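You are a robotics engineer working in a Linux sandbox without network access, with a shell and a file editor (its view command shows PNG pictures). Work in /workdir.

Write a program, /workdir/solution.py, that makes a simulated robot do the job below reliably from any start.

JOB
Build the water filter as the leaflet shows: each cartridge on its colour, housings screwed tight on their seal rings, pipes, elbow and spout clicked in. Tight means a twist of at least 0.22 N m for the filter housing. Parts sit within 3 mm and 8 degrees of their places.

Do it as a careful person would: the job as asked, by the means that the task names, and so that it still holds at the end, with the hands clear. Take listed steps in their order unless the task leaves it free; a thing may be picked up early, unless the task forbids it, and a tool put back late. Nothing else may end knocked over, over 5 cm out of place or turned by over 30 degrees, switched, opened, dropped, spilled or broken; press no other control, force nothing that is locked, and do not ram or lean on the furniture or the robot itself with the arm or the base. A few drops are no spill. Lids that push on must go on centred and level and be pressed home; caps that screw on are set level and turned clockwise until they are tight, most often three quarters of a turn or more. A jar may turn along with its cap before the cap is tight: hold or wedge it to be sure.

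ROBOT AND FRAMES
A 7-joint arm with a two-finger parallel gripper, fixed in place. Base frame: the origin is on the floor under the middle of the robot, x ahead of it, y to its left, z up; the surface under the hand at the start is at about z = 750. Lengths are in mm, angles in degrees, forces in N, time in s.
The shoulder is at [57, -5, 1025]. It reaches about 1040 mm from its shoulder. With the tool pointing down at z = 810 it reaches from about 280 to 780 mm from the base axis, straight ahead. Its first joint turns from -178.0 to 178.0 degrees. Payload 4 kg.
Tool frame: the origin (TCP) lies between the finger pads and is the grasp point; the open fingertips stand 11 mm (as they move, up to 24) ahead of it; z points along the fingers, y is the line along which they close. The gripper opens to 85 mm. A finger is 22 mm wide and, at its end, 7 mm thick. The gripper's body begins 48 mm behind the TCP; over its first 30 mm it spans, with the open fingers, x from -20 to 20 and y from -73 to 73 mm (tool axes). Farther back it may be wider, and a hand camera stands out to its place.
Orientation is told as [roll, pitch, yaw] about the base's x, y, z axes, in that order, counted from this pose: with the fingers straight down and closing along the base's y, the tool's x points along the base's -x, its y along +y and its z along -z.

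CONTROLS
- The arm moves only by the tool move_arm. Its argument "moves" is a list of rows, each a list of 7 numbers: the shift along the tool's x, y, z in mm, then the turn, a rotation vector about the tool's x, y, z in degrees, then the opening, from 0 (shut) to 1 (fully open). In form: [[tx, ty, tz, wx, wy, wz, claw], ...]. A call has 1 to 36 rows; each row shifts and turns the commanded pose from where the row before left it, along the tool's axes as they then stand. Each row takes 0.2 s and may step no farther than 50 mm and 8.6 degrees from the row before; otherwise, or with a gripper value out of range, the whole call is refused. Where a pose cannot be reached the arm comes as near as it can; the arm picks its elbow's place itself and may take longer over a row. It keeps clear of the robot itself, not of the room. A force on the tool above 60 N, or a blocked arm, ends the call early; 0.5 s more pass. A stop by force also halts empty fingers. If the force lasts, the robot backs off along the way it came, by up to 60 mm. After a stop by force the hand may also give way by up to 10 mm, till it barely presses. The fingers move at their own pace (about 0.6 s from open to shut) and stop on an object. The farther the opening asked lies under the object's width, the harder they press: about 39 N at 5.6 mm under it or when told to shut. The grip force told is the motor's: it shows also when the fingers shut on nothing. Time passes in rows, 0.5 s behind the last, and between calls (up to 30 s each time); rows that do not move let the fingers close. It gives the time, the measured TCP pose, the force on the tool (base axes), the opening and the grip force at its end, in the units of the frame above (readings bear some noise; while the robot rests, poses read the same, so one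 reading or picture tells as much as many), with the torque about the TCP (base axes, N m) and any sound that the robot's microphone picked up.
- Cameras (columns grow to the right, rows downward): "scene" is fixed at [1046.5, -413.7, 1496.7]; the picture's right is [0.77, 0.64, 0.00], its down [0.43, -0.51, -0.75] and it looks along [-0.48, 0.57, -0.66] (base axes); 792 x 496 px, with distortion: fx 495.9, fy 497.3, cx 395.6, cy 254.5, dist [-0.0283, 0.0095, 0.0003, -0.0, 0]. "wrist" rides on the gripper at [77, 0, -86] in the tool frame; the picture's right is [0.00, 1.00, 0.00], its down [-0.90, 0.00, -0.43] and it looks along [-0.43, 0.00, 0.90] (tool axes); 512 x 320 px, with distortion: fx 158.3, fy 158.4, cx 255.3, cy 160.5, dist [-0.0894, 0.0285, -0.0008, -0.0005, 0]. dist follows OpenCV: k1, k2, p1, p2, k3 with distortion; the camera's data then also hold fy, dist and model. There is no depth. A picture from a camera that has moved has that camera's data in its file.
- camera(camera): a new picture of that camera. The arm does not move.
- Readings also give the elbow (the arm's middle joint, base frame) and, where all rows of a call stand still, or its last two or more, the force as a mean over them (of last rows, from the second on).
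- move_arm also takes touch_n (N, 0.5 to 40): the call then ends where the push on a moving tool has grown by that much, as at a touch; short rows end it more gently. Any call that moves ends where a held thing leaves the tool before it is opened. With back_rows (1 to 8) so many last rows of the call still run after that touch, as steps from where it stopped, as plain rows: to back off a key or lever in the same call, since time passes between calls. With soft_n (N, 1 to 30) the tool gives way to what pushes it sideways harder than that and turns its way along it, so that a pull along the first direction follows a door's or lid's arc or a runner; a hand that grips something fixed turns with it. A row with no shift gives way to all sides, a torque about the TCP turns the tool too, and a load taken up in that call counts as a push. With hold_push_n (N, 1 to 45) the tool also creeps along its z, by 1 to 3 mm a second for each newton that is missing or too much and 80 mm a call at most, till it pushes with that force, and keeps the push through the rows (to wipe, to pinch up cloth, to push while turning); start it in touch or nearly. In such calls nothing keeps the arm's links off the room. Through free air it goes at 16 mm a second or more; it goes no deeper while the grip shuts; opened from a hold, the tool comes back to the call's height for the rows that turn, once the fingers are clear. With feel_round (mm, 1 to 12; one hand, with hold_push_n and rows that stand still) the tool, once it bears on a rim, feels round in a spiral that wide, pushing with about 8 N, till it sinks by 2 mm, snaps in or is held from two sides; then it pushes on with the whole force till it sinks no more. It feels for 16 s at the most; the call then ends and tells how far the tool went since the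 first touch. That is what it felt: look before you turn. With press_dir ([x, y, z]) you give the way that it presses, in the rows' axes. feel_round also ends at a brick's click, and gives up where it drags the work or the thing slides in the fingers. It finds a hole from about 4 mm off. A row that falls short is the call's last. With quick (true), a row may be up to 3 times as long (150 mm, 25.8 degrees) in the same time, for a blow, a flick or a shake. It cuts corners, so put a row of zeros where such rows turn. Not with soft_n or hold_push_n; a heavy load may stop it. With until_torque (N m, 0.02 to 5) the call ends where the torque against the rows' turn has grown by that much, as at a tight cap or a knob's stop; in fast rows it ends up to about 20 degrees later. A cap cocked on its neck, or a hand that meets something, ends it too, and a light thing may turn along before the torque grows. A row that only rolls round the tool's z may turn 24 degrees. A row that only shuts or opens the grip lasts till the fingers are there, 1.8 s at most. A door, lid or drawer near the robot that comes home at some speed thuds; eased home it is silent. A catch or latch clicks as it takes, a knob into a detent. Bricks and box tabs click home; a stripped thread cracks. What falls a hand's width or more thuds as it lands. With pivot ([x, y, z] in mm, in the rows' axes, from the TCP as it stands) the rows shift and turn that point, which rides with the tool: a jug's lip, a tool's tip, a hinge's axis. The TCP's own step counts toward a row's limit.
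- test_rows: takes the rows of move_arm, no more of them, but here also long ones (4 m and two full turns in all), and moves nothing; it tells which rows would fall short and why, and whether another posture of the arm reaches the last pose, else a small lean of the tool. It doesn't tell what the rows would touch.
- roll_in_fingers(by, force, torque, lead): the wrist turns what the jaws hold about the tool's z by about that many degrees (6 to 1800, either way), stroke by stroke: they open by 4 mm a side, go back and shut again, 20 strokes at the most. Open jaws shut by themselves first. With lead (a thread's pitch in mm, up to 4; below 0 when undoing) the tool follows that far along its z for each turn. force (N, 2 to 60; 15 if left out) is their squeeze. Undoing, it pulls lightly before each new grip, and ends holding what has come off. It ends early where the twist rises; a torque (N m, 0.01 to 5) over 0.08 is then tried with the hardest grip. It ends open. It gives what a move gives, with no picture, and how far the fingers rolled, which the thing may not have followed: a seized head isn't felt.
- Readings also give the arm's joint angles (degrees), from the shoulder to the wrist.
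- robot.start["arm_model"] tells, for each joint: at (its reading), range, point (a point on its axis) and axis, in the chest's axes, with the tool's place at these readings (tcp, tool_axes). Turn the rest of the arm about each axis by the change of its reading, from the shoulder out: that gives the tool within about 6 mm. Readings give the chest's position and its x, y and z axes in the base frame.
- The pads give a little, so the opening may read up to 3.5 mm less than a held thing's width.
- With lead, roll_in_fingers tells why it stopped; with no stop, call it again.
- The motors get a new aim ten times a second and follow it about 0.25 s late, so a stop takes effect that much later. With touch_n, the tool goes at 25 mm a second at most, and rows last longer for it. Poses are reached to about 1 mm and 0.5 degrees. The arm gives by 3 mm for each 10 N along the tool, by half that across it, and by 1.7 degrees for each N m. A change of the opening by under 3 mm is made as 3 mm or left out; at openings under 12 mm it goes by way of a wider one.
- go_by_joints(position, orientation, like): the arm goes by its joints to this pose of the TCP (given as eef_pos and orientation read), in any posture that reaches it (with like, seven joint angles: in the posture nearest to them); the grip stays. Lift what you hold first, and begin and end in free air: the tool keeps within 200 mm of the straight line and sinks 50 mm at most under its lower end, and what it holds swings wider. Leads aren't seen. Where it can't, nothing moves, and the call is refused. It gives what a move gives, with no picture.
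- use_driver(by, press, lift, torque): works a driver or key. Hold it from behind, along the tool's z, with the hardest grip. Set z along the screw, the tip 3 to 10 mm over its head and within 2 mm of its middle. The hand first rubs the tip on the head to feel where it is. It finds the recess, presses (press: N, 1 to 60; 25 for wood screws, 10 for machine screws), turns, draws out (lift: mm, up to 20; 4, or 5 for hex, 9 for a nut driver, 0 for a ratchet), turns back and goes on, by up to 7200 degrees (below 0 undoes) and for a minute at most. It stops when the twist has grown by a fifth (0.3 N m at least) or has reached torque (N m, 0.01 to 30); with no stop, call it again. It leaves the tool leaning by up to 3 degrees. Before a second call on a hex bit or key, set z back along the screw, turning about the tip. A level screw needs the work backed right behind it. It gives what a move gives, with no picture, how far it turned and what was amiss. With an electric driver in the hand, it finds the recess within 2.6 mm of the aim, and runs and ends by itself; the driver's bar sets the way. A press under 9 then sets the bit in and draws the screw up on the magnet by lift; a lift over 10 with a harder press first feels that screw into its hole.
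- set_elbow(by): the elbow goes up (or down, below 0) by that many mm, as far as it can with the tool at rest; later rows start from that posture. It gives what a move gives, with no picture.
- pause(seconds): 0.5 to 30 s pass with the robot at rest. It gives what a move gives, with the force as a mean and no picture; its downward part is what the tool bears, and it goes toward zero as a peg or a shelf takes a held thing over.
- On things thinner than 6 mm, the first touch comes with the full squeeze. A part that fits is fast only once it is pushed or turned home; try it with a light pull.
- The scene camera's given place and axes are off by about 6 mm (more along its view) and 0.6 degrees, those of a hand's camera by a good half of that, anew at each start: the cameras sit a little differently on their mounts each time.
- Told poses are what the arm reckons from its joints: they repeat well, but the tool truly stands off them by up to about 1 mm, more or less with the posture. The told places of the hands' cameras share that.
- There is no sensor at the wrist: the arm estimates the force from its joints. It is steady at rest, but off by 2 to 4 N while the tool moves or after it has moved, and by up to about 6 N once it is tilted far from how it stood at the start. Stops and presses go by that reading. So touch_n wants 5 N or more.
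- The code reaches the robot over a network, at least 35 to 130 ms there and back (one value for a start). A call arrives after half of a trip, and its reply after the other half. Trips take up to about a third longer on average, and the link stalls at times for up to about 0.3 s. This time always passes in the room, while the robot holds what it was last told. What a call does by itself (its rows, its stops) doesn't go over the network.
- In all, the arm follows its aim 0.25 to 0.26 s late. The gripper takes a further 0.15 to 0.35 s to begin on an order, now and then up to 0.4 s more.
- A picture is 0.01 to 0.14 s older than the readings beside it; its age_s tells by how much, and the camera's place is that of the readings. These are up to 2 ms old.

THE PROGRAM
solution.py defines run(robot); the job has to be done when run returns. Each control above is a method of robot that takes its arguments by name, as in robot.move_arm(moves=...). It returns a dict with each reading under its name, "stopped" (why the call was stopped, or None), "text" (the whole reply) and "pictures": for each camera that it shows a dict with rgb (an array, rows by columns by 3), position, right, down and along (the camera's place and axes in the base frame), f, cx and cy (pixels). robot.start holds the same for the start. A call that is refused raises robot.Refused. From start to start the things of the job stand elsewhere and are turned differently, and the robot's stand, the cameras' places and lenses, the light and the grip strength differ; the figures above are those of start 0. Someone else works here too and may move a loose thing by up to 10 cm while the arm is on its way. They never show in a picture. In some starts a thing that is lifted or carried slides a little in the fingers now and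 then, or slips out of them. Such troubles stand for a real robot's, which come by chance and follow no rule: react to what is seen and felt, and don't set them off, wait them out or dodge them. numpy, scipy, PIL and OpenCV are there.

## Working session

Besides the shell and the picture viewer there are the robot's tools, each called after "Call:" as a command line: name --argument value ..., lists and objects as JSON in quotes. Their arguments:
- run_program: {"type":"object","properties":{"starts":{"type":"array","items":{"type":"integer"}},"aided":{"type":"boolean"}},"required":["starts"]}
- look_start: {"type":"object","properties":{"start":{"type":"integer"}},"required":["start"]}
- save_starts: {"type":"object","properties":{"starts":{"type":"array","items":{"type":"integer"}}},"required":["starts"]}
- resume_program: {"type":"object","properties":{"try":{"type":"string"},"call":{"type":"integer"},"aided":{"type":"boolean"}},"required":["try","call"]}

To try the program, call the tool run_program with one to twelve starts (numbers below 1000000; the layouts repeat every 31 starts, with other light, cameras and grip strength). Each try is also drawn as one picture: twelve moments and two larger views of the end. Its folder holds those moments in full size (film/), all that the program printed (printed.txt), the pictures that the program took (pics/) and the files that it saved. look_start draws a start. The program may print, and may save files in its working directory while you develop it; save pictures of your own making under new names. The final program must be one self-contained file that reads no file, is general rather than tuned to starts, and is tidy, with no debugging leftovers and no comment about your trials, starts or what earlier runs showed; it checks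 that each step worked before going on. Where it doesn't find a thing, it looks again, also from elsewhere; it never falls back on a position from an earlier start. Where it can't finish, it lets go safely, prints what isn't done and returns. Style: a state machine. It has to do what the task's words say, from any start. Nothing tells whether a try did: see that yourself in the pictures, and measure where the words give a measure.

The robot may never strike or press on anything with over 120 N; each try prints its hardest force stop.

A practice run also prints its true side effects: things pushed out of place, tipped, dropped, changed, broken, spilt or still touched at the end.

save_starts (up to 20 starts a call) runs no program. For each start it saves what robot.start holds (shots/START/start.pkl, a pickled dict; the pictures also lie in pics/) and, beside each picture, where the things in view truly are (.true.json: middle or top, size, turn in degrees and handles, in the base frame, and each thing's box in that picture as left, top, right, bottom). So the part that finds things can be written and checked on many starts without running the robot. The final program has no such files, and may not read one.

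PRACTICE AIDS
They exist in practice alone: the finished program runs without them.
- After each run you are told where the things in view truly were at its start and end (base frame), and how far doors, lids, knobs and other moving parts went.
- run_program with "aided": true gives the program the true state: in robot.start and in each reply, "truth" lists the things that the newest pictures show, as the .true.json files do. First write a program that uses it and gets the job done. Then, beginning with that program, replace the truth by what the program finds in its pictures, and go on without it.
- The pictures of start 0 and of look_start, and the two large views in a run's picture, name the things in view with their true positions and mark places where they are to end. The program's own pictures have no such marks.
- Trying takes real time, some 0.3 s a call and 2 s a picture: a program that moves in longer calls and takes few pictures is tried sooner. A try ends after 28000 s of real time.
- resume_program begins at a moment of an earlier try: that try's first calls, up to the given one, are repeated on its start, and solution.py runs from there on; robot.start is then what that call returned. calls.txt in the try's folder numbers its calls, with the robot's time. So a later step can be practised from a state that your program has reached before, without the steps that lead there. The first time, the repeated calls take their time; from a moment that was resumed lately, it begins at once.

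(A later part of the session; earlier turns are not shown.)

```bash
cd /workdir && cat src/h_scene.py src/i_plan.py
```

```text
# ---------------------------------------------------------------------------------------------- the scene

SURE, LIKELY = 0.62, 0.48  # shares of a part's edges that must be found in the pictures


@dataclass(eq=False)
class Thing:
    kind: Kind
    pose: np.ndarray
    mounted: bool = False

    @property
    def middle(self):
        return apply(self.pose, self.kind.shape.middle)

    @property
    def skin(self):
        return apply(self.pose, self.kind.shape.skin)

    @property
    def pieces(self):
        return [apply(self.pose, piece) for piece in self.kind.shape.pieces]


def base_pattern():
    ports = np.array([(*port.start[:2], TRAY_Z + SOCKET_TOP - 4) for port in PORTS if port.colour == BLUE])
    return [Marks(outline(*BASE_HALF - 9, TRAY_Z + DECK, 35), WHITE, True),
            Marks(outline(*BASE_HALF + 12, TRAY_Z + DECK, 35), WHITE, False),
            Marks(ports, WHITE, False), Marks(ports * [1, -1.25, 1], WHITE, True)]


def tray_pattern():
    return [Marks(outline(*TRAY_HALF - inset, TRAY_Z, 45), SLATE, inset > 0) for inset in (-12, -5, 9)]


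def leaflet_pattern():
    def border(inset):
        xs, zs = np.linspace(-1, 1, 15) * (LEAFLET_HALF - inset), np.linspace(30, 150, 6)
        points = np.vstack([lattice(xs, [0], [inset]), lattice(xs[[0, -1]], [0], zs)])
        return apply(shift(0, 0, TABLE_Z) @ LEAFLET_LEAN, points)

    return [Marks(border(8), WHITE, True), Marks(border(-8), WHITE, False)]


class Scene:
    """Where everything is, as far as it has been seen."""

    def __init__(self):
        self.base = self.tray = self.leaflet = None
        self.things = []
        self.ground = np.zeros((0, 3))  # places where the tray or the table has been seen

    def loose(self, kind):
        return [thing for thing in self.things if thing.kind is kind and not thing.mounted]

    def missing(self, kind):
        return kind.count - sum(thing.kind is kind for thing in self.things)

    def fixtures(self):
        """Convex pieces of everything but the parts and the tray."""
        pieces = [] if self.base is None else [apply(self.base, piece) for piece in BASE.pieces]
        if self.leaflet is not None:
            pieces += [apply(self.leaflet, LEAFLET), apply(self.leaflet, LEAFLET_STAND)]
        return pieces

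    def obstacles(self, *without):
        pieces = self.fixtures() + [thing.skin for thing in self.things if thing not in without]
        return np.vstack(pieces + ([] if self.tray is None else [apply(self.tray, TRAY.skin)]) + [np.zeros((0, 3))])

    def floor(self, points):
        """The height of the tray or the table under points."""
        if self.tray is None:
            return np.full(np.shape(points)[:-1], TRAY_Z)
        inside = (np.abs(apply(inverse(self.tray), points)[..., :2]) < TRAY_HALF + 3).all(-1)
        return np.where(inside, TRAY_Z, TABLE_Z)

    def over_base(self, point, margin=0.0):
        return (np.abs(apply(inverse(self.base), point)[:2]) < BASE_HALF + margin).all()

    def unhidden(self, views, point, *without):
        """The views less what other parts in front of a point, and the base's ports, hide."""
        def in_front(thing, view):
            eye = view.pose[:3, 3]
            return np.linalg.norm(thing.skin - eye, axis=1).min() < np.linalg.norm(point - eye)

        others = [thing for thing in self.things if thing not in without]
        screens = [(BASE, self.base)] if self.over_base(point, 30) else []
        return [view.without([piece for thing in others if in_front(thing, view) for piece in thing.pieces], screens) for view in views]

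    def locate_base(self, views, centre, half):
        """Search for the base; returns how well it fits."""
        guesses = Evidence(views, centre, half, 5.0).search(base_pattern(), range(0, 360, 5), 2, apart=60)
        poses = [shift(0, 0, TRAY_Z) @ guess.pose @ flip for guess in guesses for flip in turns(2)]
        fits = [fit_pose(BASE, guess, views, [12, 12, 0.5, 0.1, 0.1, 4]) for guess in poses]
        return max(fits, key=lambda fit: fit.support)

    def locate_surroundings(self, views):
        evidence = Evidence(views, self.base[:3, 3], 560, 4.0)
        rough = evidence.search(tray_pattern(), range(0, 180, 3))[0].pose
        guess = Evidence(views, rough[:3, 3], 440, 2.0).search(tray_pattern(), bearing(rough[:3, 0]) + np.arange(-2, 2.1, 0.5))[0]
        self.tray = shift(0, 0, TRAY_Z) @ guess.pose
        if self.tray[:2, 1] @ self.tray[:2, 3] < 0:
            self.tray = self.tray @ turn(Z, 180)
        clear = [view.without([apply(self.base, BASE.skin)]) for view in views]
        guess = Evidence(clear, self.tray[:3, 3], 680, 4.0).search(leaflet_pattern(), bearing(self.tray[:3, 0]) + np.arange(-40, 41, 2))[0]
        self.leaflet = shift(0, 0, TABLE_Z) @ guess.pose if guess.score > 0.25 else None

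    def neck_colours(self, views):
        """The kinds of cartridge in the order of the necks, by the colours of the necks' floors."""
        def match(kind, at):
            points = apply(self.base @ shift(*at, DECK), [12 * heading(angle) for angle in range(0, 360, 30)])[None]
            shown = [(view.sample(view.match[kind.shape.colour[0]], view.project(points)), view.shows(view.project(points))) for view in views]
            return sum((value * seen).sum() for value, seen in shown)

        return max(permutations(CARTRIDGES), key=lambda kinds: sum(match(kind, at) for kind, at in zip(kinds, NECKS)))

    def map_ground(self, views):
        """Note the places on and beside the tray where there is a surface to put things on."""
        places = apply(self.tray, lattice(np.arange(-500, 501, 20), np.arange(-130, 251, 20), [0]))
        evidence = Evidence(views, self.tray[:3, 3], 640, 5.0)
        seen = cv2.blur(evidence.layer(GROUND, round(TRAY_Z / evidence.LEVEL)), (19, 19))
        i, j = np.rint((places[:, :2] - evidence.corner) / evidence.step).astype(int).T
        places[:, 2] = self.floor(places)
        self.ground = places[(places[:, 2] == TRAY_Z) | (seen[i, j] > 0.75)]

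    def move_base(self, new):
        for thing in self.things:
            if thing.mounted:
                thing.pose = new @ inverse(self.base) @ thing.pose
        self.base = new

    def refit_base(self, views, hidden=()):
        """Fit the base anew, looking past the parts on and round it."""
        hidden = list(hidden) + [piece for thing in self.things for piece in thing.pieces if piece[:, 2].max() > TRAY_Z + DECK]
        return fit_pose(BASE, self.base, [view.without(hidden) for view in views], [3, 3, 0.5, 0.15, 0.15, 1.5])

    def refit(self, thing, views, slack=(3, 3, 2, 6, 6, 6), reaches=(6, 5, 4, 3, 2, 2), same=None):
        views = self.unhidden(best_views(views, thing.middle, 4), thing.middle, thing, same)
        if not views:
            return Fit(thing.pose, 0.0, 0)
        return fit_pose(thing.kind.shape, thing.pose, views, slack, reaches)

    def measure(self, thing, views, square=True):
        """Fit a loose part anew; if it rests on a known surface, that sets its height."""
        fit = self.refit(thing, views)
        shape, T = thing.kind.shape, thing.kind.squared(fit.pose) if square else fit.pose
        fit = fit._replace(pose=T)
        for rest in thing.kind.rests:
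            up = T[:3, :3] @ rest.orientation[2, :3]
            if angle_between(up, Z) < 3.5 and thing.kind is not SPOUTS:
                T = about(apply(T, shape.middle), aligning(up, Z)) @ T
        skin = apply(T, shape.skin)
        height = (skin[:, 2] - self.floor(skin)).min()
        excess = min((height - level for level in ((0, RAIL_TOP) if thing.kind is RINGS else (0,))), key=abs)
        if abs(excess) < 4:
            resting_fit = self.refit(Thing(thing.kind, raised(T, -excess)), views, (3, 3, 0.1, 0.2, 0.2, 4), (3, 2, 2), thing)
            if resting_fit.support > fit.support - 0.12:
                return resting_fit._replace(support=max(fit.support, resting_fit.support))
        return fit

    def plausible(self, thing):
        """A part neither floats nor passes through another."""
        skin = thing.skin
        height = (skin[:, 2] - self.floor(skin)).min()
        others = np.vstack([apply(self.base, BASE.skin)] + [other.skin for other in self.things if other is not thing])
        others = others[np.linalg.norm(others - thing.middle, axis=1) < thing.kind.shape.reach + 10]
        gap = thing.kind.shape.distance(apply(inverse(thing.pose), others)).min() if len(others) else np.inf
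        return height > -6 and gap > -4 and (height < 14 or gap < 5)

    def search(self, kind, views, centre, half, on_deck=False, leaning=False):
        """Look for the missing parts of a kind, and add those that fit well; leaning ones take longer to find."""
        floor, around = (TRAY_Z + DECK, WHITE) if on_deck else (TRAY_Z - 1, GROUND)
        known = [piece for thing in self.things for piece in thing.pieces] + ([] if on_deck else self.fixtures())
        evidence = Evidence([view.without(known) for view in views], centre, half)
        guesses = []
        for rest in kind.rests:
            placed = resting(kind.shape, rest.orientation, floor + (RAIL_TOP if kind is RINGS else 0))
            yaws = np.arange(0, rest.period, 10 if kind.shape.reach > 60 else 15)
            guesses += [Thing(kind, guess.pose @ placed) for guess in evidence.search(pattern_of(kind.shape, placed, around), yaws, self.missing(kind) + 2)
                        if guess.score > (0.03 if leaning else 0.08)]
        if leaning:
            slant = min(25.0, 900 / kind.shape.reach)
            guesses = [Thing(kind, raised(about(guess.middle, turn(heading(axis), slant)), 5) @ guess.pose)
                       for guess in guesses for axis in range(0, 360, 60)]
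        fits = [self.refit(guess, views, (4, 4, 4, 10, 10, 8)) for guess in guesses]
        for fit in sorted(fits, key=lambda each: -each.support):
            thing = Thing(kind, fit.pose)
            twice = any(np.linalg.norm(thing.middle - other.middle) < 8 for other in self.loose(kind))
            if fit.support > LIKELY and self.missing(kind) and not twice and self.plausible(thing):
                self.things.append(thing)

    def find_missing(self, views, centre, half):
        """Search on the tray and the table, then on the base, and at last for parts that lean on something."""
        for leaning, on_deck, kind in product((False, True), (False, True), KINDS):
            if self.missing(kind):
                self.search(kind, views, *((self.base[:3, 3], 180) if on_deck else (centre, half)), on_deck, leaning)


# ---------------------------------------------------------------------------------------------- planning

SAFE_Z = TRAY_Z + 145  # the hand and its load travel above this height, and so above every loose part
STAND_OFF = 45.0       # the hand comes at a grasp along its fingers from this far
HORIZON = 20.0         # gaps wider than this count as free
REGRASP = 3.0          # the cost of putting a part down and taking one anew
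DETOUR = 16.0          # the cost taken for the rest of a way that is not worked out yet

Load = namedtuple('Load', 'shape pose width')  # pose: the part in the tool frame
Place = namedtuple('Place', 'pose rise seat', defaults=[20.0, False])  # rise: how far the way up from it must be free
Hold = namedtuple('Hold', 'cost twin')
Route = namedtuple('Route', 'cost place')
Stroke = namedtuple('Stroke', 'cost grasp tools')
Transfer = namedtuple('Transfer', 'cost thing grasp twin place')
NO_HOLD, NO_ROUTE, NO_TRANSFER = Hold(np.inf, None), Route(np.inf, None), Transfer(np.inf, None, None, None, None)


class Room:
    """The free space round the hand and its load."""

    def __init__(self, scene, kinematics, *without):
        self.scene, self.kinematics = scene, kinematics
        self.points = scene.obstacles(*without)

    def hand_gap(self, tool, width):
        """How much room the hand has to spare; negative if it is too near to something."""
        boxes = hand_boxes(width)
        corners = apply(tool, box_corners(boxes))
        gaps = (corners[..., 2] - self.scene.floor(corners)).min(1)
        if (gaps > BOX_MARGINS).all():
            near = apply(inverse(tool), self.points[self.points[:, 2] > corners[..., 2].min() - HORIZON])
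            near = near[((near > boxes[:, 0].min(0) - HORIZON) & (near < boxes[:, 1].max(0) + HORIZON)).all(1)]
            gaps = np.minimum(gaps, box_distance(boxes, near))
        return min((gaps - BOX_MARGINS).min(), HORIZON)

    def part_gap(self, shape, T):
        near = self.points[np.linalg.norm(self.points - apply(T, shape.middle), axis=1) < shape.reach + HORIZON]
        return min(shape.distance(apply(inverse(T), near)).min(), HORIZON) if len(near) else HORIZON

    def above(self, tool, width, load=None, extra=0.0):
        """The pose raised to the travelling height, and drawn in if it is then out of reach."""
        points = box_corners(hand_boxes(width)).reshape(-1, 3)
        if load:
            points = np.vstack([points, apply(load.pose, load.shape.skin[::5])])
        return self.kinematics.within_reach(raised(tool, max(0.0, SAFE_Z - apply(tool, points)[:, 2].min()) + extra))

    def overhead(self, tool, width, load=None):
        """The same, but raised further where something tall is near."""
        for extra in range(0, 240, 15):
            high = self.above(tool, width, load, extra)
            if self.hand_gap(high, width) > 10 and not (load and self.part_gap(load.shape, high @ load.pose) < 8):
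                return high
        raise Trouble('there is no free way')

    def access(self, tool, grasp, rise):
        """The cost of taking or leaving a part with the tool there: open along the fingers, and upward with the part."""
        gap = self.hand_gap(tool, grasp.opening)
        if gap < 0:
            return np.inf
        back, lifted = backed(tool, STAND_OFF), raised(tool, rise)
        high_back, high = self.above(back, grasp.opening), self.above(lifted, grasp.width)
        if self.kinematics.solve(high_back, back, tool, lifted, high) is None:
            return np.inf
        for T in straight(tool, back, 23) + straight(back, high_back) + straight(tool, lifted, 35) + straight(lifted, high):
            gap = min(gap, self.hand_gap(T, grasp.opening))
            if gap < 0:
                return np.inf
        return 1.5 * float(ramp(gap, 4, 0))

    def hold(self, kind, place, grasp):
        """The cheapest of the twin ways to hold a part at a place by a grasp; one that swivels fits its seat any way round."""
        options, twins = [], [(twin, 0.0) for twin in kind.twins]
        if place.seat and kind.swivels:
            twins += [(turn(Z, yaw), REGRASP + abs(yaw) / 120) for yaw in range(-165, 181, 15) if yaw]
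        for twin, extra in twins:
            tool = place.pose @ twin @ grasp.pose
            stretch = self.kinematics.stretch(np.array([tool, raised(tool, place.rise)])).max()
            lean = angle_between(tool[:3, 2], -Z)
            joints = self.kinematics.solve(tool) if lean < 70 and stretch < self.kinematics.span else None
            if joints is not None:
                strain = ramp(stretch, self.kinematics.span - 25, self.kinematics.span) + abs(joints[0, 2]) / 60
                options.append(Hold(extra + (lean / 45) ** 2 + 0.7 * (joints[0, 6] / 160) ** 2 + strain, twin))
        best = NO_HOLD
        for cost, twin in sorted(options, key=lambda option: option.cost):
            if cost < best.cost:
                cost += self.access(place.pose @ twin @ grasp.pose, grasp, place.rise)
                best = Hold(cost, twin) if cost < best.cost else best
        return best

    def free_spots(self, kind, count, away_from=None):
        """The roomiest places, well apart, where a part can be put down."""
        spots = self.scene.ground
        spots = spots[(np.abs(np.hypot(*spots[:, :2].T) - 540) < 180)]
        if away_from is not None:
            spots = spots[np.linalg.norm(spots[:, :2] - away_from[:2], axis=1) > 190]
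        tall = self.points[self.points[:, 2] > TRAY_Z + 12]
        room = np.minimum(KDTree(tall[:, :2]).query(spots[:, :2])[0], 140)
        flat = KDTree(self.points[:, :2]).query(spots[:, :2])[0]
        room = np.where(flat > min(kind.shape.reach + 6, 45), room + 0.2 * np.minimum(flat, 80), 0)
        chosen = []
        while len(chosen) < count and room.size and room.max() > 50:
            chosen.append(spots[room.argmax()])
            room[np.linalg.norm(spots - chosen[-1], axis=1) < 90] = 0
        return chosen

    def parking_places(self, kind, T, count, away_from=None):
        """Places to put down a part that is now turned like T: each as it will come to rest, and as it is held now."""
        rest = kind.nearest_rest(T)
        as_held = rest.orientation @ aligning(T[2, :3], rest.orientation[2, :3])
        pairs = []
        for spot, yaw in product(self.free_spots(kind, count, away_from), np.arange(0, rest.period, 45)):
            poses = [shift(*spot[:2], 0) @ turn(Z, yaw) @ resting(kind.shape, orientation, spot[2] + drop)
                     for orientation, drop in ((rest.orientation, 0), (as_held, 2))]
            if self.part_gap(kind.shape, poses[0]) > 4:
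                pairs.append([Place(each) for each in poses])
        return pairs


class Planner:
    """Chooses the next transfer that brings a part nearer to its goal: directly, by way of a new grasp, or after
    another part has been moved out of the way."""

    def __init__(self, scene, kinematics):
        self.scene, self.kinematics = scene, kinematics
        self.failed = []  # (kind, grasp) of picks that went wrong

    def room(self, *without):
        return Room(self.scene, self.kinematics, *without)

    def doubt(self, kind, grasp):
        return 2.5 * sum(kind is other and np.abs(untwist(inverse(bad.pose) @ grasp.pose)).max() < 8 for other, bad in self.failed)

    @staticmethod
    def lift(kind):
        """How far a part goes straight up to come free of what it stands in."""
        return 40.0 if kind is SPOUTS else 20.0

    def starts(self, thing, grasps, *without):
        """How each grasp can take the part where it is."""
        room, place = self.room(thing, *without), Place(thing.pose, self.lift(thing.kind))
        return [room.hold(thing.kind, place, grasp) for grasp in grasps]

    def ease(self, thing):
        return min(hold.cost + grasp.cost for grasp, hold in zip(thing.kind.grasps, self.starts(thing, thing.kind.grasps)))

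    def cheapest(self, thing, grasps, starts, routes):
        options = [Transfer(hold.cost + grasp.cost + route.cost + self.doubt(thing.kind, grasp), thing, grasp, hold.twin, route.place)
                   for grasp, hold, route in zip(grasps, starts, routes) if np.isfinite(hold.cost + route.cost)]
        return min(options, key=lambda transfer: transfer.cost, default=NO_TRANSFER)

    @staticmethod
    def route(room, kind, place, grasp, onward=0.0):
        cost, twin = room.hold(kind, place, grasp)
        return NO_ROUTE if twin is None else Route(cost + onward, place._replace(pose=place.pose @ twin))

    def by_way_of(self, room, kind, grasps, routes, stops, usable, limit=np.inf):
        """The routes, bettered for the usable grasps by leaving the part at a stop and taking it anew.

        A stop lists the place where the part comes to rest, then any others at which it may be let go for that.
        """
        better = list(routes)
        takers = sorted(zip(kind.grasps, routes), key=lambda pair: pair[0].cost + pair[1].cost)
        for stop in stops:
            onward = limit
            for grasp, route in takers:
                if grasp.cost + route.cost < onward:
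                    onward = min(onward, room.hold(kind, stop[0], grasp).cost + grasp.cost + route.cost)
            for i, (k, place) in product(usable, enumerate(stop)):
                if onward + REGRASP + k < better[i].cost:
                    better[i] = min(better[i], self.route(room, kind, place, grasps[i], onward + REGRASP + k), key=lambda r: r.cost)
        return better

    def aside(self, thing, away_from):
        """The transfer that takes a part to a free spot."""
        room, grasps = self.room(thing), thing.kind.grasps_for(thing.pose, PLAIN)
        starts = self.starts(thing, grasps)
        usable = [i for i, hold in enumerate(starts) if hold.twin is not None]
        stops = room.parking_places(thing.kind, thing.pose, 2, away_from)
        routes = self.by_way_of(room, thing.kind, grasps, [NO_ROUTE] * len(grasps), stops, usable, 0.0)
        return self.cheapest(thing, grasps, starts, routes)

    def plan(self, thing, goal, skews=PLAIN):
        kind, room, grasps = thing.kind, self.room(thing), thing.kind.grasps_for(thing.pose, skews)
        for other, height in product(self.scene.things, np.linspace(0, goal.rise, 3)):
            if other is not thing and not other.mounted and kind.shape.distance(apply(inverse(raised(goal.pose, height)), other.skin)).min() < 1:
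                return self.aside(other, goal.pose[:3, 3])
        starts = self.starts(thing, grasps)
        routes = [self.route(room, kind, goal, grasp) for grasp in kind.grasps] + [NO_ROUTE] * (len(grasps) - len(kind.grasps))
        best = self.cheapest(thing, grasps, starts, routes)
        if best.cost > (REGRASP + 2) * (2 if kind.swivels else 1):
            usable = [i for i, hold in enumerate(starts) if hold.twin is not None]
            parked = self.by_way_of(room, kind, grasps, routes, room.parking_places(kind, thing.pose, 3), usable, DETOUR)
            best = self.cheapest(thing, grasps, starts, parked)
        best = self.after_clearing(thing, grasps, routes, best)
        return self.plan(thing, goal, SKEWED) if best is NO_TRANSFER and skews is PLAIN else best

    def push(self, thing, home):
        """The best way to press a part home, and the tool's pose once it is there."""
        room = self.room(thing)
        options = [(room.hold(thing.kind, Place(home), push), push) for push in thing.kind.pushes]
        hold, push = min(options, key=lambda option: option[0].cost)
        if hold.twin is None:
            raise Trouble(f'the {thing.kind.name} cannot be pressed')
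        return push, home @ hold.twin @ push.pose

    def swivel(self, thing, angle):
        """The grasp, and the tool's poses, that turn a seated part by as much of an angle as one stroke can."""
        room, best = self.room(thing), Stroke(np.inf, None, None)
        for grasp, whole in product(thing.kind.grasps_for(thing.pose, SKEWED), (angle, angle - 360 * np.sign(angle))):
            cost = grasp.cost + abs(whole) / 120
            if cost < best.cost:
                cost += room.hold(thing.kind, Place(thing.pose, 0.0), grasp).cost
            if cost < best.cost:
                tools = [thing.pose @ turn(Z, part) @ grasp.pose for part in np.linspace(0, whole, 2 + int(abs(whole) / 6))]
                free = list(takewhile(lambda T: self.kinematics.solve(tools[0], T) is not None and room.hand_gap(T, grasp.width) > 0, tools))
                while len(free) > 1 and np.isinf(room.access(free[-1], grasp, 0.0)):
                    free.pop()
                left = abs(whole) * (len(tools) - len(free)) / (len(tools) - 1)
                cost += (left > 0) * (REGRASP + left / 15)
                best = Stroke(cost, grasp, free) if len(free) > 1 and cost < best.cost else best
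        if best.grasp is None:
            raise Trouble(f'the {thing.kind.name} cannot be turned')
        return best

    def after_clearing(self, thing, grasps, routes, best):
        """The first move of a cheaper plan that takes neighbours out of the way, if there is one."""
        near = sorted((other for other in self.scene.things if other is not thing and not other.mounted),
                      key=lambda other: np.linalg.norm(other.middle[:2] - thing.middle[:2]))[:4]
        routes = [route._replace(cost=min(route.cost, DETOUR)) for route in routes]
        ideal = self.cheapest(thing, grasps, self.starts(thing, grasps, *near), routes).cost if best.cost > REGRASP else np.inf
        for group in (group for size in (1, 2, 3) for group in combinations(near, size)):
            if ideal + REGRASP * len(group) < best.cost:
                cost = self.cheapest(thing, grasps, self.starts(thing, grasps, *group), routes).cost + REGRASP * (len(group) - 1)
                if cost + REGRASP < best.cost:
                    clearing = min((self.aside(other, thing.middle) for other in group), key=lambda transfer: transfer.cost)
                    best = min(best, clearing._replace(cost=cost + clearing.cost), key=lambda transfer: transfer.cost)
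        return best
```

```bash
cd /workdir && cat src/j_move.py; sed -n 1,250p src/k_machine.py
```

```text
# ---------------------------------------------------------------------------------------------- moving about


class Mover:
    """Takes the hand, and the part that it holds, from place to place and looks at things."""

    def __init__(self, arm, eye, scene):
        self.arm, self.eye, self.scene = arm, eye, scene
        self.carried = self.load = None

    def room(self):
        return Room(self.scene, self.arm.kinematics, self.carried)

    def holds(self):
        return self.load is not None and self.arm.width > max(2.5, self.load.width - 6)

    def require(self, arrived):
        if self.load and not self.holds():
            raise Trouble(f'the {self.carried.kind.name} slipped out of the fingers')
        if not arrived:
            raise Trouble(f'a move ended early: {self.arm.stopped or "out of reach"}')

    def travel(self, target):
        """Rise, swing over at the travelling height and come down to the target."""
        arm, room = self.arm, self.room()
        step = 25.0 if self.load else 40.0
        high, end = (room.overhead(T, arm.width, self.load) for T in (arm.tool, target))
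        solved = arm.kinematics.solve(end)
        if solved is None:
            raise Trouble('the place is out of reach')
        if np.linalg.norm(high[:3, 3] - arm.tool[:3, 3]) > 3:
            self.require(arm.move(high, step) or np.linalg.norm(arm.force) < 15)
        count = int(max(np.abs(solved[0] - arm.joints).max() / 6.5, np.linalg.norm(end[:3, 3] - arm.tool[:3, 3]) / step)) + 1
        shares = np.linspace(0, 1, count + 1)[:, None]
        path = arm.kinematics.forward(arm.joints + shares * (solved[0] - arm.joints))
        offset = untwist(inverse(path[0]) @ arm.tool)
        path = [room.overhead(T @ twist(offset * (1 - share)), arm.width, self.load) for T, share in zip(path[1:-1], shares[1:])]
        if not arm.follow(path + [end]):
            self.require(np.linalg.norm(arm.force) < 15)
            self.require(arm.move(room.overhead(raised(arm.tool, 50), arm.width, self.load), step) or np.linalg.norm(arm.force) < 15)
            self.require(arm.go_by_joints(room.overhead(raised(end, 50), arm.width, self.load), solved[0]))
            self.require(arm.move(end, step))
        if end[2, 3] > target[2, 3] + 0.5:
            self.require(arm.move(target, 15, touch_n=15))
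        self.require(True)

    def viewpoint(self, point, height, aside=0.0, azimuth=0.0, leans=(0, 15, 30, 45)):
        """A tool pose whose camera looks down on a point, from a little to its side."""
        kinematics, radial = self.arm.kinematics, bearing(point)
        for facing in radial + azimuth * np.array([1, 0.75, 0.5, 0]):
            for lean in leans:
                tool = pointing((0, 0, 0), facing, lean)
                camera = point + height * (Z - np.tan(np.radians(lean - 8)) * heading(facing)) + aside * heading(radial + 90)
                tool = shift(camera - (tool @ self.eye.mount)[:3, 3]) @ tool
                if kinematics.stretch(tool) < kinematics.span - 10:
                    break
            tool = self.room().overhead(tool, self.arm.width, self.load)
            if kinematics.solve(tool) is not None:
                break
        return tool

    def look_at(self, point, height=240.0, **options):
        self.travel(self.viewpoint(point, height, **options))
        return self.eye.look()

    def close_on(self, thing, grasp, tool):
        """Come at a part along the fingers and close them on it."""
        arm = self.arm
        self.require(arm.move(backed(tool, 14)) and arm.move(tool, 7, rest=1, touch_n=9))
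        arm.set_opening(0)
        arm.pause()
        if not -4.5 < arm.width - grasp.width < 4:
            closed = arm.width
            arm.set_opening(grasp.opening)
            raise Trouble(f'the fingers closed to {closed:.0f} mm, not on the {thing.kind.name}')
        held = inverse(arm.tool) @ thing.pose
        self.carried, self.load = thing, Load(thing.kind.shape, shift(0, -(held @ grasp.pose)[1, 3], 0) @ held, arm.width)

    def let_go(self):
        """Open the fingers as far as there is room, and draw them back."""
        arm, room, thing = self.arm, self.room(), self.carried
        skin = apply(self.load.pose, self.load.shape.skin)
        way = [arm.tool, *straight(arm.tool, backed(arm.tool, STAND_OFF), 15)]

        def clear(width):
            own = min(box_distance(finger_boxes(width), skin + [0, 0, back]).min() for back in range(0, int(STAND_OFF), 6))
            return min(own - 2, *(room.hand_gap(T, width) for T in way), 3.0)

        thing.pose = arm.tool @ self.load.pose
        self.carried = self.load = None
        arm.set_opening(max((min(arm.width + play, FULL_WIDTH) for play in (20, 15, 10)), key=clear))
        self.require(arm.move(backed(arm.tool, STAND_OFF), 12))
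# ---------------------------------------------------------------------------------------------- the job

LIGHT_PUSH, HELD_PUSH, FIRM_PUSH = 9.0, 24.0, 36.0
TIGHT = 0.4          # N m; the twist that a housing is screwed to
PITCH = 3.0
MOST_TROUBLES, MOST_TRANSFERS = 8, 14

# Heights of a part's foot over the base's: where it ends, where the hand takes it, where it counts as entered and where
# it meets its seat; and its free way above.
Seating = namedtuple('Seating', 'home release entered rim rise')
PLUGGED = Seating(38.3, 38.3, 45.0, SOCKET_TOP, 27.0)
SLIPPED_ON = Seating(DECK, NECK_TOP, NECK_TOP - 0.7, NECK_TOP, 20.0)
LOWERED_IN = Seating(DECK, DECK, DECK + 1.5, NECK_TOP, 35.0)
SCREWED_ON = Seating(40.5, 49.6, 51.0, NECK_TOP, 98.0)
Step = namedtuple('Step', 'kind at seating')

HELD, SLID = (0.8, 0.4, 0.8, 1.2, 2.0, 1.2), (6, 1, 6, 5, 15, 5)  # slack of a part's pose in the fingers


class State(Enum):
    FIND_KIT = auto()
    SURVEY = auto()
    NEXT_STEP = auto()
    LOCATE = auto()
    PLAN = auto()
    PICK = auto()
    CARRY = auto()
    SEAT = auto()
    SET_DOWN = auto()
    CHECK = auto()
    PRESS = auto()
    SWIVEL = auto()
    SCREW = auto()
    INSPECT = auto()
    RECOVER = auto()
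    GIVE_UP = auto()
    END = auto()


class Builder:
    """The state machine: each state is the method of its name and returns the next state."""

    def __init__(self, robot):
        self.robot = robot
        self.arm, self.scene = Arm(robot), Scene()
        self.eye = Eye(self.arm)
        self.mover = Mover(self.arm, self.eye, self.scene)
        self.planner = Planner(self.scene, self.arm.kinematics)
        self.steps, self.done = None, []  # done: the parts that are in place, in the order of the steps
        self.part = self.transfer = self.origin = self.grip = None
        self.views = []
        self.troubles = self.transfers = 0
        self.pressed = False

    def run(self):
        state = State.FIND_KIT
        while state is not State.END:
            try:
                state = getattr(self, state.name.lower())()
            except (Trouble, self.robot.Refused) as trouble:
                print(f'{state.name}: {trouble}')
                self.troubles += 1
                state = State.END if state is State.GIVE_UP else State.GIVE_UP if self.troubles > MOST_TROUBLES else State.RECOVER

    @property
    def step(self):
        return self.steps[len(self.done)]

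    def seat_pose(self, step, height):
        return self.scene.base @ shift(*step.at, height)

    def offset(self, step, T):
        """How far a part's pose is from its place: a shift and a rotation vector."""
        home = self.seat_pose(step, step.seating.home)
        return min((untwist(inverse(home) @ T @ twin) for twin in step.kind.twins), key=lambda miss: np.linalg.norm(miss[3:]))

    def entered(self, step, T):
        """Whether a part with this pose stands in its seat, home or not."""
        miss, lean = self.offset(step, T), angle_between(T[:3, 2], Z)
        if step.kind is RINGS:
            return np.hypot(*miss[:2]) < 4 and lean < 25 and miss[2] + DECK < NECK_TOP + 4
        return np.hypot(*miss[:2]) < 4 and lean < 12 and miss[2] + step.seating.home < step.seating.entered + 3.5

    def count_attempt(self, weight=1):
        self.transfers += weight
        if self.transfers > MOST_TRANSFERS:
            self.troubles = MOST_TROUBLES
            raise Trouble(f'the {self.step.kind.name} has been tried too often')

    # ------------------------------------------------------------------ finding things

    def find_kit(self):
        """Find the base, set the hand camera right by it, and read the order of the cartridges off its necks."""
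        arm, scene, mover = self.arm, self.scene, self.mover
        overview = View(self.robot.camera(camera='scene')['pictures']['scene'])
        fit = scene.locate_base([overview], (450, 0), 750)
        radial = bearing(fit.pose[:3, 3] if fit.support > LIKELY else arm.tool[:3, 3])
        high = pointing(430 * heading(radial) + 1100 * Z, radial)
        mover.require(arm.go_by_joints(high, arm.kinematics.solve(high)[0]))
        views = [self.eye.look()]
        self.eye.white = views[0].white
        if fit.support < LIKELY or self.troubles:
            for side in (-50, 50, 0):
                mover.travel(turn(Z, side) @ high)
                views.append(self.eye.look())
            fit = scene.locate_base(views, (450, 0), 750)
        scene.base = fit.pose
        scene.locate_surroundings(views + [overview])
        deck = apply(scene.base, (0, 0, DECK))
        self.views = [mover.look_at(deck, 225, azimuth=azimuth, leans=(lean,))
                      for azimuth, lean in ((115, 0), (0, 0), (0, 35), (-110, 0), (-110, -20))]
        scene.base = scene.locate_base(self.views, deck, 120).pose
        self.views += self.sweep()
        scene.base = self.eye.calibrate(self.views, scene.base)
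        if scene.refit_base(self.views[:5]).support < SURE:
            raise Trouble('the base is not found')
        scene.locate_surroundings(self.views)
        scene.map_ground(self.views)
        self.steps = ([Step(PIPES, at, PLUGGED) for at in PIPE_SEATS] + [Step(ELBOWS, INLET, PLUGGED)]
                      + [Step(RINGS, at, SLIPPED_ON) for at in NECKS]
                      + [Step(kind, at, LOWERED_IN) for kind, at in zip(scene.neck_colours(self.views[:5]), NECKS)]
                      + [Step(HOUSINGS, at, SCREWED_ON) for at in NECKS] + [Step(SPOUTS, OUTLET, PLUGGED)])
        self.find_parts()
        return State.NEXT_STEP

    def sweep(self, xs=(-340, -170, 0, 170, 340), ys=(-80, 90), height=300):
        """Views of the tray from a grid of places above it."""
        places = [(x, y, 0) for k, x in enumerate(xs) for y in ys[::(-1) ** k]]
        return [self.mover.look_at(apply(self.scene.tray, place), height) for place in places]

    def find_parts(self):
        """Find the parts that are not yet mounted; the step's part may already stand in its seat."""
        scene, self.part = self.scene, None
        scene.things = [thing for thing in scene.things if thing.mounted]
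        if self.transfers:
            step = self.step
            fit = max((self.seen_at_seat(step, Thing(step.kind, self.seat_pose(step, DECK) @ turn(Z, yaw)), self.views)
                       for yaw in range(0, 360 if step.kind.swivels else 1, 45)), key=lambda each: each.support)
            if fit.support > LIKELY:
                scene.things.append(Thing(step.kind, fit.pose))
        scene.find_missing(self.views, scene.tray[:3, 3], 600)

    def survey(self):
        """Find the base and the loose parts anew; look from further places if one is missing."""
        scene = self.scene
        self.arm.set_opening(FULL_WIDTH)
        self.views = self.sweep()
        fit = scene.refit_base(self.views)
        if fit.support < LIKELY:
            fit = max(fit, scene.locate_base(self.views, scene.tray[:3, 3], 500), key=lambda each: each.support)
        scene.move_base(fit.pose)
        self.find_parts()
        if any(scene.missing(kind) for kind in KINDS):
            self.views += self.sweep((480, 255, 85, -85, -255, -480), (-150, 0, 200), 250)
            self.find_parts()
        if len(self.done) < len(self.steps) and not scene.loose(self.step.kind):
            self.troubles += 2
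            raise Trouble(f'no {self.step.kind.name} is found')
        return State.NEXT_STEP

    def next_step(self):
        if len(self.done) == len(self.steps):
            return State.INSPECT
        loose = self.scene.loose(self.step.kind)
        if not loose:
            return State.SURVEY
        home = self.seat_pose(self.step, 0)[:2, 3]
        at_seat = [thing for thing in loose if np.linalg.norm(thing.pose[:2, 3] - home) < 25]
        self.part = min(at_seat or loose, key=self.planner.ease)
        return State.CHECK if self.entered(self.step, self.part.pose) else State.LOCATE

    def locate(self):
        """Measure the step's part closely, and see whether the parts round it are still where they were."""
        scene, part = self.scene, self.part
        self.arm.set_opening(FULL_WIDTH)
        centre = part.middle
        self.views = [self.mover.look_at(np.r_[centre[:2], TRAY_Z], aside=aside, height=250) for aside in (80, -80)]
        lost = []
        for thing in [thing for thing in scene.things if not thing.mounted and np.linalg.norm(thing.middle - centre) < 260]:
            fit = scene.measure(thing, self.views)
            if fit.support > LIKELY:
                thing.pose = fit.pose
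            elif thing is part or (fit.support < 0.25 and fit.sought > 40):
                lost.append(thing)
        scene.things = [thing for thing in scene.things if thing not in lost]
        for thing in lost:
            scene.search(thing.kind, self.views, thing.middle, 170)
        if any(scene.missing(thing.kind) for thing in lost):
            raise Trouble(f'a {lost[0].kind.name} is no longer where it was')
        return State.NEXT_STEP if part in lost else State.PLAN

    # ------------------------------------------------------------------ moving a part

    def plan(self):
        self.count_attempt()
        seating = self.step.seating
        self.transfer = self.planner.plan(self.part, Place(self.seat_pose(self.step, seating.release), seating.rise, True))
        if self.transfer is NO_TRANSFER:
            raise Trouble(f'the {self.step.kind.name} cannot be taken')
        return State.PICK

    def pick(self):
        """Look once more from just before the part, then take it and lift it."""
        arm, scene, mover = self.arm, self.scene, self.mover
        _, thing, grasp, twin, _ = self.transfer
        arm.set_opening(grasp.opening)
        planned = thing.pose @ twin @ grasp.pose
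        mover.travel(backed(planned, STAND_OFF))
        view = self.eye.look()
        fit = scene.measure(thing, self.views + [view], square=False)
        near = scene.refit(Thing(thing.kind, fit.pose), [view], (0.7, 0.7, 0.5, 1, 1, 1), (3, 2), thing)
        if near.support < 0.33:
            self.troubles += 1
            return State.LOCATE
        thing.pose = fit.pose @ twin
        tool = thing.pose @ grasp.pose
        if self.planner.room(thing).hand_gap(tool, grasp.opening) < -1:
            self.views.append(view)
            return State.PLAN
        try:
            mover.close_on(thing, grasp, tool)
            self.origin = Place(thing.pose)
            mover.require(arm.rise(self.planner.lift(thing.kind), step=8))
        except Trouble:
            self.planner.failed.append((thing.kind, grasp))
            raise
        self.grip, self.pressed = mover.load.pose, False
        return State.CARRY

    def examine_load(self):
        """Measure how the part sits in the fingers, and where the base is if the picture shows it well."""
        mover, view = self.mover, self.eye.look()
        mover.require(True)
        shape, guess = mover.load.shape, view.tool @ self.grip
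        pads = view.tool @ shift(0, 0, fingertip(self.arm.width) - 6)
        fit = fit_pose(shape, guess, [view], HELD, (4, 3, 2, 2), pads)
        if fit.support < 0.75:
            nudges = [np.array([x, 0, z, 0, tilt, 0]) for x, z, tilt in
                      ((0, 0, 0), (5, 0, 0), (-5, 0, 0), (0, 5, 0), (0, 10, 0), (0, 0, 12), (0, 0, -12), (0, 0, 25), (0, 0, -25))]
            slid = max((fit_pose(shape, guess, [view], SLID, frame=pads, nudge=nudge) for nudge in nudges), key=lambda each: each.support)
            if slid.support > max(fit.support + 0.12, 0.4):
                fit, self.grip = slid, inverse(view.tool) @ slid.pose
        mover.load = mover.load._replace(pose=inverse(view.tool) @ fit.pose)
        mover.carried.pose = fit.pose
        return view

    def goal_tool(self):
        return self.transfer.place.pose @ inverse(self.mover.load.pose)

    def align(self, height):
```

```bash
cd /workdir && sed -n 251,480p src/k_machine.py
```

```text
        """Look at the part and the base together, and bring the part over its seat at a height above its goal."""
        scene, place = self.scene, self.transfer.place
        fit = scene.refit_base([self.examine_load()])
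        if fit.support < 0.4 and fit.sought > 60:
            raise Trouble('the base is no longer where it was')
        if fit.support > 0.4:
            self.transfer = self.transfer._replace(place=place._replace(pose=fit.pose @ inverse(scene.base) @ place.pose))
            scene.move_base(fit.pose)
        self.check_room()
        self.mover.require(self.arm.move(raised(self.goal_tool(), height), 7, rest=1, touch_n=9))

    def check_room(self):
        if self.mover.room().hand_gap(self.goal_tool(), self.arm.width) < -2.5:
            raise Trouble('the part sits too badly in the fingers')

    def carry(self):
        place = self.transfer.place
        self.examine_load()
        self.check_room()
        self.mover.travel(raised(self.goal_tool(), place.rise))
        return State.SEAT if place.seat else State.SET_DOWN

    def set_down(self):
        """Lower the part until it touches, and let it go."""
        arm, mover = self.arm, self.mover
        self.examine_load()
        goal = self.goal_tool()
        mover.require(arm.move(raised(goal, 8), touch_n=8))
        free = arm.free_force()
        arm.sink(goal, free, 3.5, -8)
        arm.unload(free)
        mover.require(True)
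        thing = mover.carried
        mover.let_go()
        thing.pose = thing.kind.lying(thing.pose, self.scene.floor(thing.middle))
        return State.LOCATE

    # ------------------------------------------------------------------ seating a part

    def seat(self):
        """Bring the part into its seat, click it in if it is a plug, and let it go."""
        arm, mover, seating = self.arm, self.mover, self.step.seating
        rim, entered = seating.rim - seating.release, seating.entered - seating.release
        if seating is SCREWED_ON:
            self.align(seating.rise - 4)
            mover.require(arm.move(raised(self.goal_tool(), rim + 15), 10, touch_n=9))
        for _ in range(3):
            self.align(rim + 7)
            self.align(rim + 2)
            goal, free = self.goal_tool(), arm.free_force()
            if self.ease_in(goal, free, entered):
                break
            arm.unload(free)
            mover.require(arm.move(raised(arm.tool, goal[2, 3] + rim + 15 - arm.tool[2, 3]), 5))
        else:
            raise Trouble(f'the {self.step.kind.name} does not go into its seat')
        if seating is PLUGGED:
            arm.sink(goal, free, HELD_PUSH, -3)
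        arm.unload(free)
        mover.require(True)
        mover.let_go()
        return State.CHECK

    def ease_in(self, goal, free, height):
        """Lower the part to a height above its goal; where it binds, rock it under a light push."""
        arm, push = self.arm, LIGHT_PUSH if self.step.seating is PLUGGED else LIGHT_PUSH / 2
        for radius in (1.2, 1.8, 2.6):
            if arm.sink(goal, free, push, height):
                return True
            self.mover.require(True)
            arm.rock(apply(arm.tool @ self.mover.load.pose, (0, 0, 0)), radius)
        return arm.sink(goal, free, push, height)

    def seen_at_seat(self, step, part, views):
        """The best fit of a part that stands upright in its seat, at any of the heights that it can have there."""
        seating, yaw = step.seating, self.offset(step, part.pose)[5] if step.kind.swivels else 0.0
        heights = np.arange(seating.home, seating.rim + 2, 4.5)
        slack = (1.0, 1.0, 2, 8, 8, 1) if step.kind is RINGS else (0.5, 0.5, 2, 1, 1, 10 if step.kind.swivels else 1)
        fits = [self.scene.refit(Thing(step.kind, self.seat_pose(step, height) @ turn(Z, yaw + more)), views, slack, (4, 3, 2, 2), part)
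                for height in heights for more in ((0, -15, 15) if step.kind.swivels else (0,))]
        return max(fits, key=lambda fit: fit.support)

    def look_at_seat(self, step, first=()):
        views = list(first) + [self.mover.look_at(self.seat_pose(step, DECK)[:3, 3], 225, aside=aside) for aside in (90, -90)[len(first):]]
        fit = self.scene.refit_base(views)
        if fit.support > LIKELY:
            self.scene.move_base(fit.pose)
        return views

    def check(self):
        """See that the part is in its seat, and what it still needs."""
        step, part, arm = self.step, self.part, self.arm
        here = [self.eye.look()] if np.linalg.norm(arm.tool[:3, 3] - part.middle) < 160 else []
        self.views = self.look_at_seat(step, here)
        fit = self.seen_at_seat(step, part, self.views)
        part.pose, miss = fit.pose, self.offset(step, fit.pose)
        if fit.support < 0.35 or not self.entered(step, fit.pose):
            raise Trouble(f'the {step.kind.name} is not in its seat')
        if step.seating is SCREWED_ON:
            return State.SCREW
        if step.seating is SLIPPED_ON and not self.pressed and miss[2] + np.hypot(*miss[3:5]) / 2 > 3:
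            return State.PRESS
        if step.seating is PLUGGED and 'snap' not in arm.sounds and not (self.pressed and miss[2] < 2.2):
            return State.PRESS
        if step.kind.swivels and abs(miss[5]) > 3:
            return State.SWIVEL
        return self.step_done()

    def step_done(self):
        self.part.pose, self.part.mounted = self.seat_pose(self.step, self.step.seating.home), True
        self.done.append(self.part)
        self.troubles = self.transfers = 0
        self.planner.failed.clear()
        self.arm.sounds = ''
        return State.NEXT_STEP

    def upright_at_home(self):
        yaw = self.offset(self.step, self.part.pose)[5] if self.step.kind.swivels else 0.0
        return self.seat_pose(self.step, self.step.seating.home) @ turn(Z, yaw)

    def press(self):
        """Push a ring down its neck, or a plug home, with the fingertips."""
        arm, mover, plug = self.arm, self.mover, self.step.seating is PLUGGED
        self.count_attempt(3)
        push, goal = self.planner.push(self.part, self.upright_at_home())
        above = raised(goal, 10 if plug else 20)
        arm.set_opening(push.opening)
        mover.travel(backed(above, STAND_OFF))
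        mover.require(arm.move(above, 7, touch_n=9))
        arm.set_opening(push.width)
        free = arm.free_force()
        arm.sink(goal, free, FIRM_PUSH if plug else LIGHT_PUSH + 4, -6)
        self.pressed = arm.force[2] - free[2] > FIRM_PUSH if plug else arm.tool[2, 3] - goal[2, 3] < 1.5
        arm.unload(free)
        arm.set_opening(push.opening)
        mover.require(arm.rise(5) and arm.move(backed(arm.tool, STAND_OFF), 12))
        return State.CHECK

    def swivel(self):
        """Turn the part in its socket to point the way that the leaflet shows."""
        arm, mover, part = self.arm, self.mover, self.part
        self.count_attempt(2)
        part.pose = self.upright_at_home()
        _, grasp, tools = self.planner.swivel(part, -self.offset(self.step, part.pose)[5])
        arm.set_opening(grasp.opening)
        mover.travel(backed(tools[0], STAND_OFF))
        mover.close_on(part, grasp, tools[0])
        arm.follow(tools[1:], rest=1, touch_n=15)
        mover.let_go()
        return State.CHECK

    def strokes(self):
        """Tool poses on the cap, in steps of a clockwise stroke, with the fingers just above the housing's shoulder."""
        room, centre = self.planner.room(self.part), self.seat_pose(self.step, 158)[:3, 3]
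        for lean in (0, 8, 15, 22, 30):
            grip = shift(0, 0, 11 * np.sin(np.radians(lean))) @ backed(pointing((0, 0, 0), 0, lean), fingertip(33.8))
            arcs = [[shift(centre) @ turn(Z, bearing(centre) + side * angle) @ grip for angle in np.arange(0, 106, 7.5)] for side in (1, -1)]
            left, right = (list(takewhile(lambda T: self.arm.kinematics.solve(raised(T, 12)) is not None and room.hand_gap(T, 44) > 0, arc))
                           for arc in arcs)
            if len(left) + len(right) > 16:
                return left[::-1] + right[1:]
        raise Trouble('the housing cannot be reached')

    def screw(self):
        """Turn the housing clockwise, stroke by stroke, until it takes the twist."""
        arm, mover = self.arm, self.mover
        arc = self.strokes()
        turning = [raised(T, -1 - PITCH * 7.5 * k / 360) for k, T in enumerate(arc)]
        arm.set_opening(44)
        mover.travel(raised(arc[0], 30))
        turned = 0.0
        while turned < 2000:
            mover.require(arm.move(arc[0], 7, touch_n=9))
            arm.set_opening(0)
            if abs(arm.width - 33.3) > 3:
                arm.set_opening(44)
                raise Trouble('the fingers did not close on the cap')
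            arm.follow(turning[1:], until_torque=TIGHT)
            stopped = arm.stopped
            reached = int(np.argmin([np.linalg.norm(untwist(inverse(T) @ arm.tool)[3:]) for T in arc]))
            turned += 7.5 * reached
            arm.set_opening(44)
            if stopped:
                break
            mover.require(arm.follow([raised(T, 2) for T in arc[reached::-1]]))
        mover.require(arm.rise(35, step=12))
        self.part.pose = self.seen_at_seat(self.step, self.part, self.look_at_seat(self.step)).pose
        if not stopped or self.offset(self.step, self.part.pose)[2] > 2.5:
            self.troubles += 2
            return State.GIVE_UP if self.troubles > MOST_TROUBLES else State.SCREW
        return self.step_done()

    # ------------------------------------------------------------------ ending

    def inspect(self):
        self.arm.set_opening(FULL_WIDTH)
        self.mover.travel(self.mover.viewpoint(self.scene.base[:3, 3], 340))
        print('The water filter is built.')
        return State.END

    def recover(self):
        """Put down what the hand holds, get clear of the parts and look at everything anew."""
        arm, mover = self.arm, self.mover
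        if mover.holds():
            mover.require(arm.rise(25, step=8))
            self.transfer = self.transfer._replace(place=self.origin)
            mover.travel(raised(self.goal_tool(), self.origin.rise))
            self.set_down()
        else:
            mover.carried = mover.load = None
            arm.move(backed(arm.tool, 25), 10)
        return State.SURVEY if self.steps else State.FIND_KIT

    def give_up(self):
        names = [step.kind.name for step in self.steps[len(self.done):]] if self.steps else ['everything']
        print('Not done: ' + ', '.join(names))
        self.recover()
        self.mover.travel(self.mover.room().overhead(self.arm.tool, self.arm.width))
        return State.END


def run(robot):
    Builder(robot).run()
```

```bash
cd /workdir && ls runs | tail -8; grep -v "   \. \|view" runs/014_start16/log.txt | cut -c1-150 | head -60
```

```text
010_start6
011_start0
012_start0
013_start29
014_start0
014_start16
014_start22
014_start6
0|0 FIND_KIT 0  real 0
49|66  cal [ 1.8 -1.2 -1.  -0.1 -0.3  0.1]
49|66  base 0.86/1096 [0.06, -0.23, 0.05, -0.08, -0.04, -0.01]
49|66  search housing ['[708.7 66.0 817.9]', '[734.7 -55.5 817.6]', '[796.3 130.7 817.6]'] 
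49|66  search sediment cartridge ['[445.5 343.2 804.2]'] 
49|66  search carbon cartridge ['[406.0 485.1 803.6]'] 
49|66  search mineral cartridge ['[358.1 322.9 804.8]'] 
49|66  search seal ring ['[601.2 127.1 766.1]', '[466.8 261.2 766.5]', '[534.0 194.2 766.5]'] 
49|66  search pipe ['[571.3 587.7 768.2]', '[263.8 350.4 770.5]'] 
49|66  search elbow ['[364.7 569.0 764.2]'] 
49|66  search spout ['[899.3 74.2 767.9]'] 
49|66 NEXT_STEP 0 pipe real 73
49|66 LOCATE 0 spout real 73
56|89  measure spout 0.75/318 moved [0.1 1.1 -2.0] at [899.4 75.2 765.9] up [-0.99, -0.12, -0.08]
56|89 PLAN 0 spout real 83
56|89  plan spout park cost 12.0 w18 gc2.9 lean 17>16 r 862>574
56|89  plan spout park cost 12.0 w18 gc2.9 lean 17>16 r 862>574
56|89 PICK 0 spout real 94
62|111  measure spout 0.75/322 moved [0.1 -0.1 -0.7] at [899.5 75.2 765.2] up [-0.99, -0.1, -0.07]
62|111  near 0.00/0 [0.0 0.0 0.0]
62|111 LOCATE 0 spout real 103
70|121  measure spout 0.73/322 moved [-0.0 0.4 1.0] at [899.4 75.7 766.8] up [-0.98, -0.15, -0.08]
70|121 PLAN 0 spout real 110
70|121  plan spout park cost 11.6 w18 gc2.9 lean 17>15 r 862>574
70|121  plan spout park cost 11.6 w18 gc2.9 lean 17>15 r 862>574
70|121 PICK 0 spout real 119
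76|142  measure spout 0.72/314 moved [-0.1 0.0 0.2] at [899.3 75.7 767.0] up [-0.98, -0.16, -0.08]
76|142  near 0.00/0 [0.0 0.0 0.0]
76|142 LOCATE 0 spout real 128
84|152  measure spout 0.68/322 moved [-0.2 -0.8 -1.3] at [899.2 74.9 765.5] up [-0.99, -0.16, -0.05]
84|152 PLAN 0 spout real 134
84|152  plan spout park cost 12.6 w18 gc2.9 lean 18>15 r 862>574
84|152  plan spout park cost 12.6 w18 gc2.9 lean 18>15 r 862>574
84|152 PICK 0 spout real 142
90|173  measure spout 0.69/319 moved [-0.0 -0.1 -0.2] at [899.2 74.8 765.3] up [-0.99, -0.16, -0.05]
90|173  near 0.00/0 [0.0 0.0 0.0]
90|173 LOCATE 0 spout real 152
98|184  measure spout 0.68/319 moved [0.4 -0.1 0.0] at [899.5 74.8 765.5] up [-0.99, -0.13, -0.07]
98|184 PLAN 0 spout real 158
98|184  plan spout park cost 12.3 w18 gc2.9 lean 17>16 r 862>574
98|184  plan spout park cost 12.3 w18 gc2.9 lean 17>16 r 862>574
98|184 PICK 0 spout real 166
104|205  measure spout 0.68/318 moved [0.0 0.1 0.2] at [899.6 75.0 765.7] up [-0.99, -0.12, -0.07]
104|205  near 0.00/0 [0.0 0.0 0.0]
104|205 LOCATE 0 spout real 178
112|216  measure spout 0.74/324 moved [-0.3 -0.6 -0.4] at [899.2 74.2 765.1] up [-0.99, -0.13, -0.03]
112|216 PLAN 0 spout real 185
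112|216  plan spout park cost 13.0 w18 gc2.9 lean 18>16 r 862>574
112|216  plan spout park cost 13.0 w18 gc2.9 lean 18>16 r 862>574
112|216 PICK 0 spout real 194
118|238  measure spout 0.74/324 moved [0.0 0.0 0.0] at [899.2 74.3 765.1] up [-0.99, -0.13, -0.03]
118|238  near 0.00/0 [0.0 0.0 0.0]
118|238 LOCATE 0 spout real 205
126|248  measure spout 0.68/321 moved [-0.0 1.2 1.3] at [899.2 75.4 766.3] up [-0.99, -0.14, -0.08]
126|248 PLAN 0 spout real 212
126|248  plan spout park cost 11.8 w18 gc2.9 lean 17>16 r 862>574
126|248  plan spout park cost 11.8 w18 gc2.9 lean 17>16 r 862>574
126|248 PICK 0 spout real 221
132|270  measure spout 0.68/322 moved [-0.0 0.1 0.6] at [899.2 75.5 767.0] up [-0.98, -0.15, -0.09]
132|270  near 0.00/0 [0.0 0.0 0.0]
```

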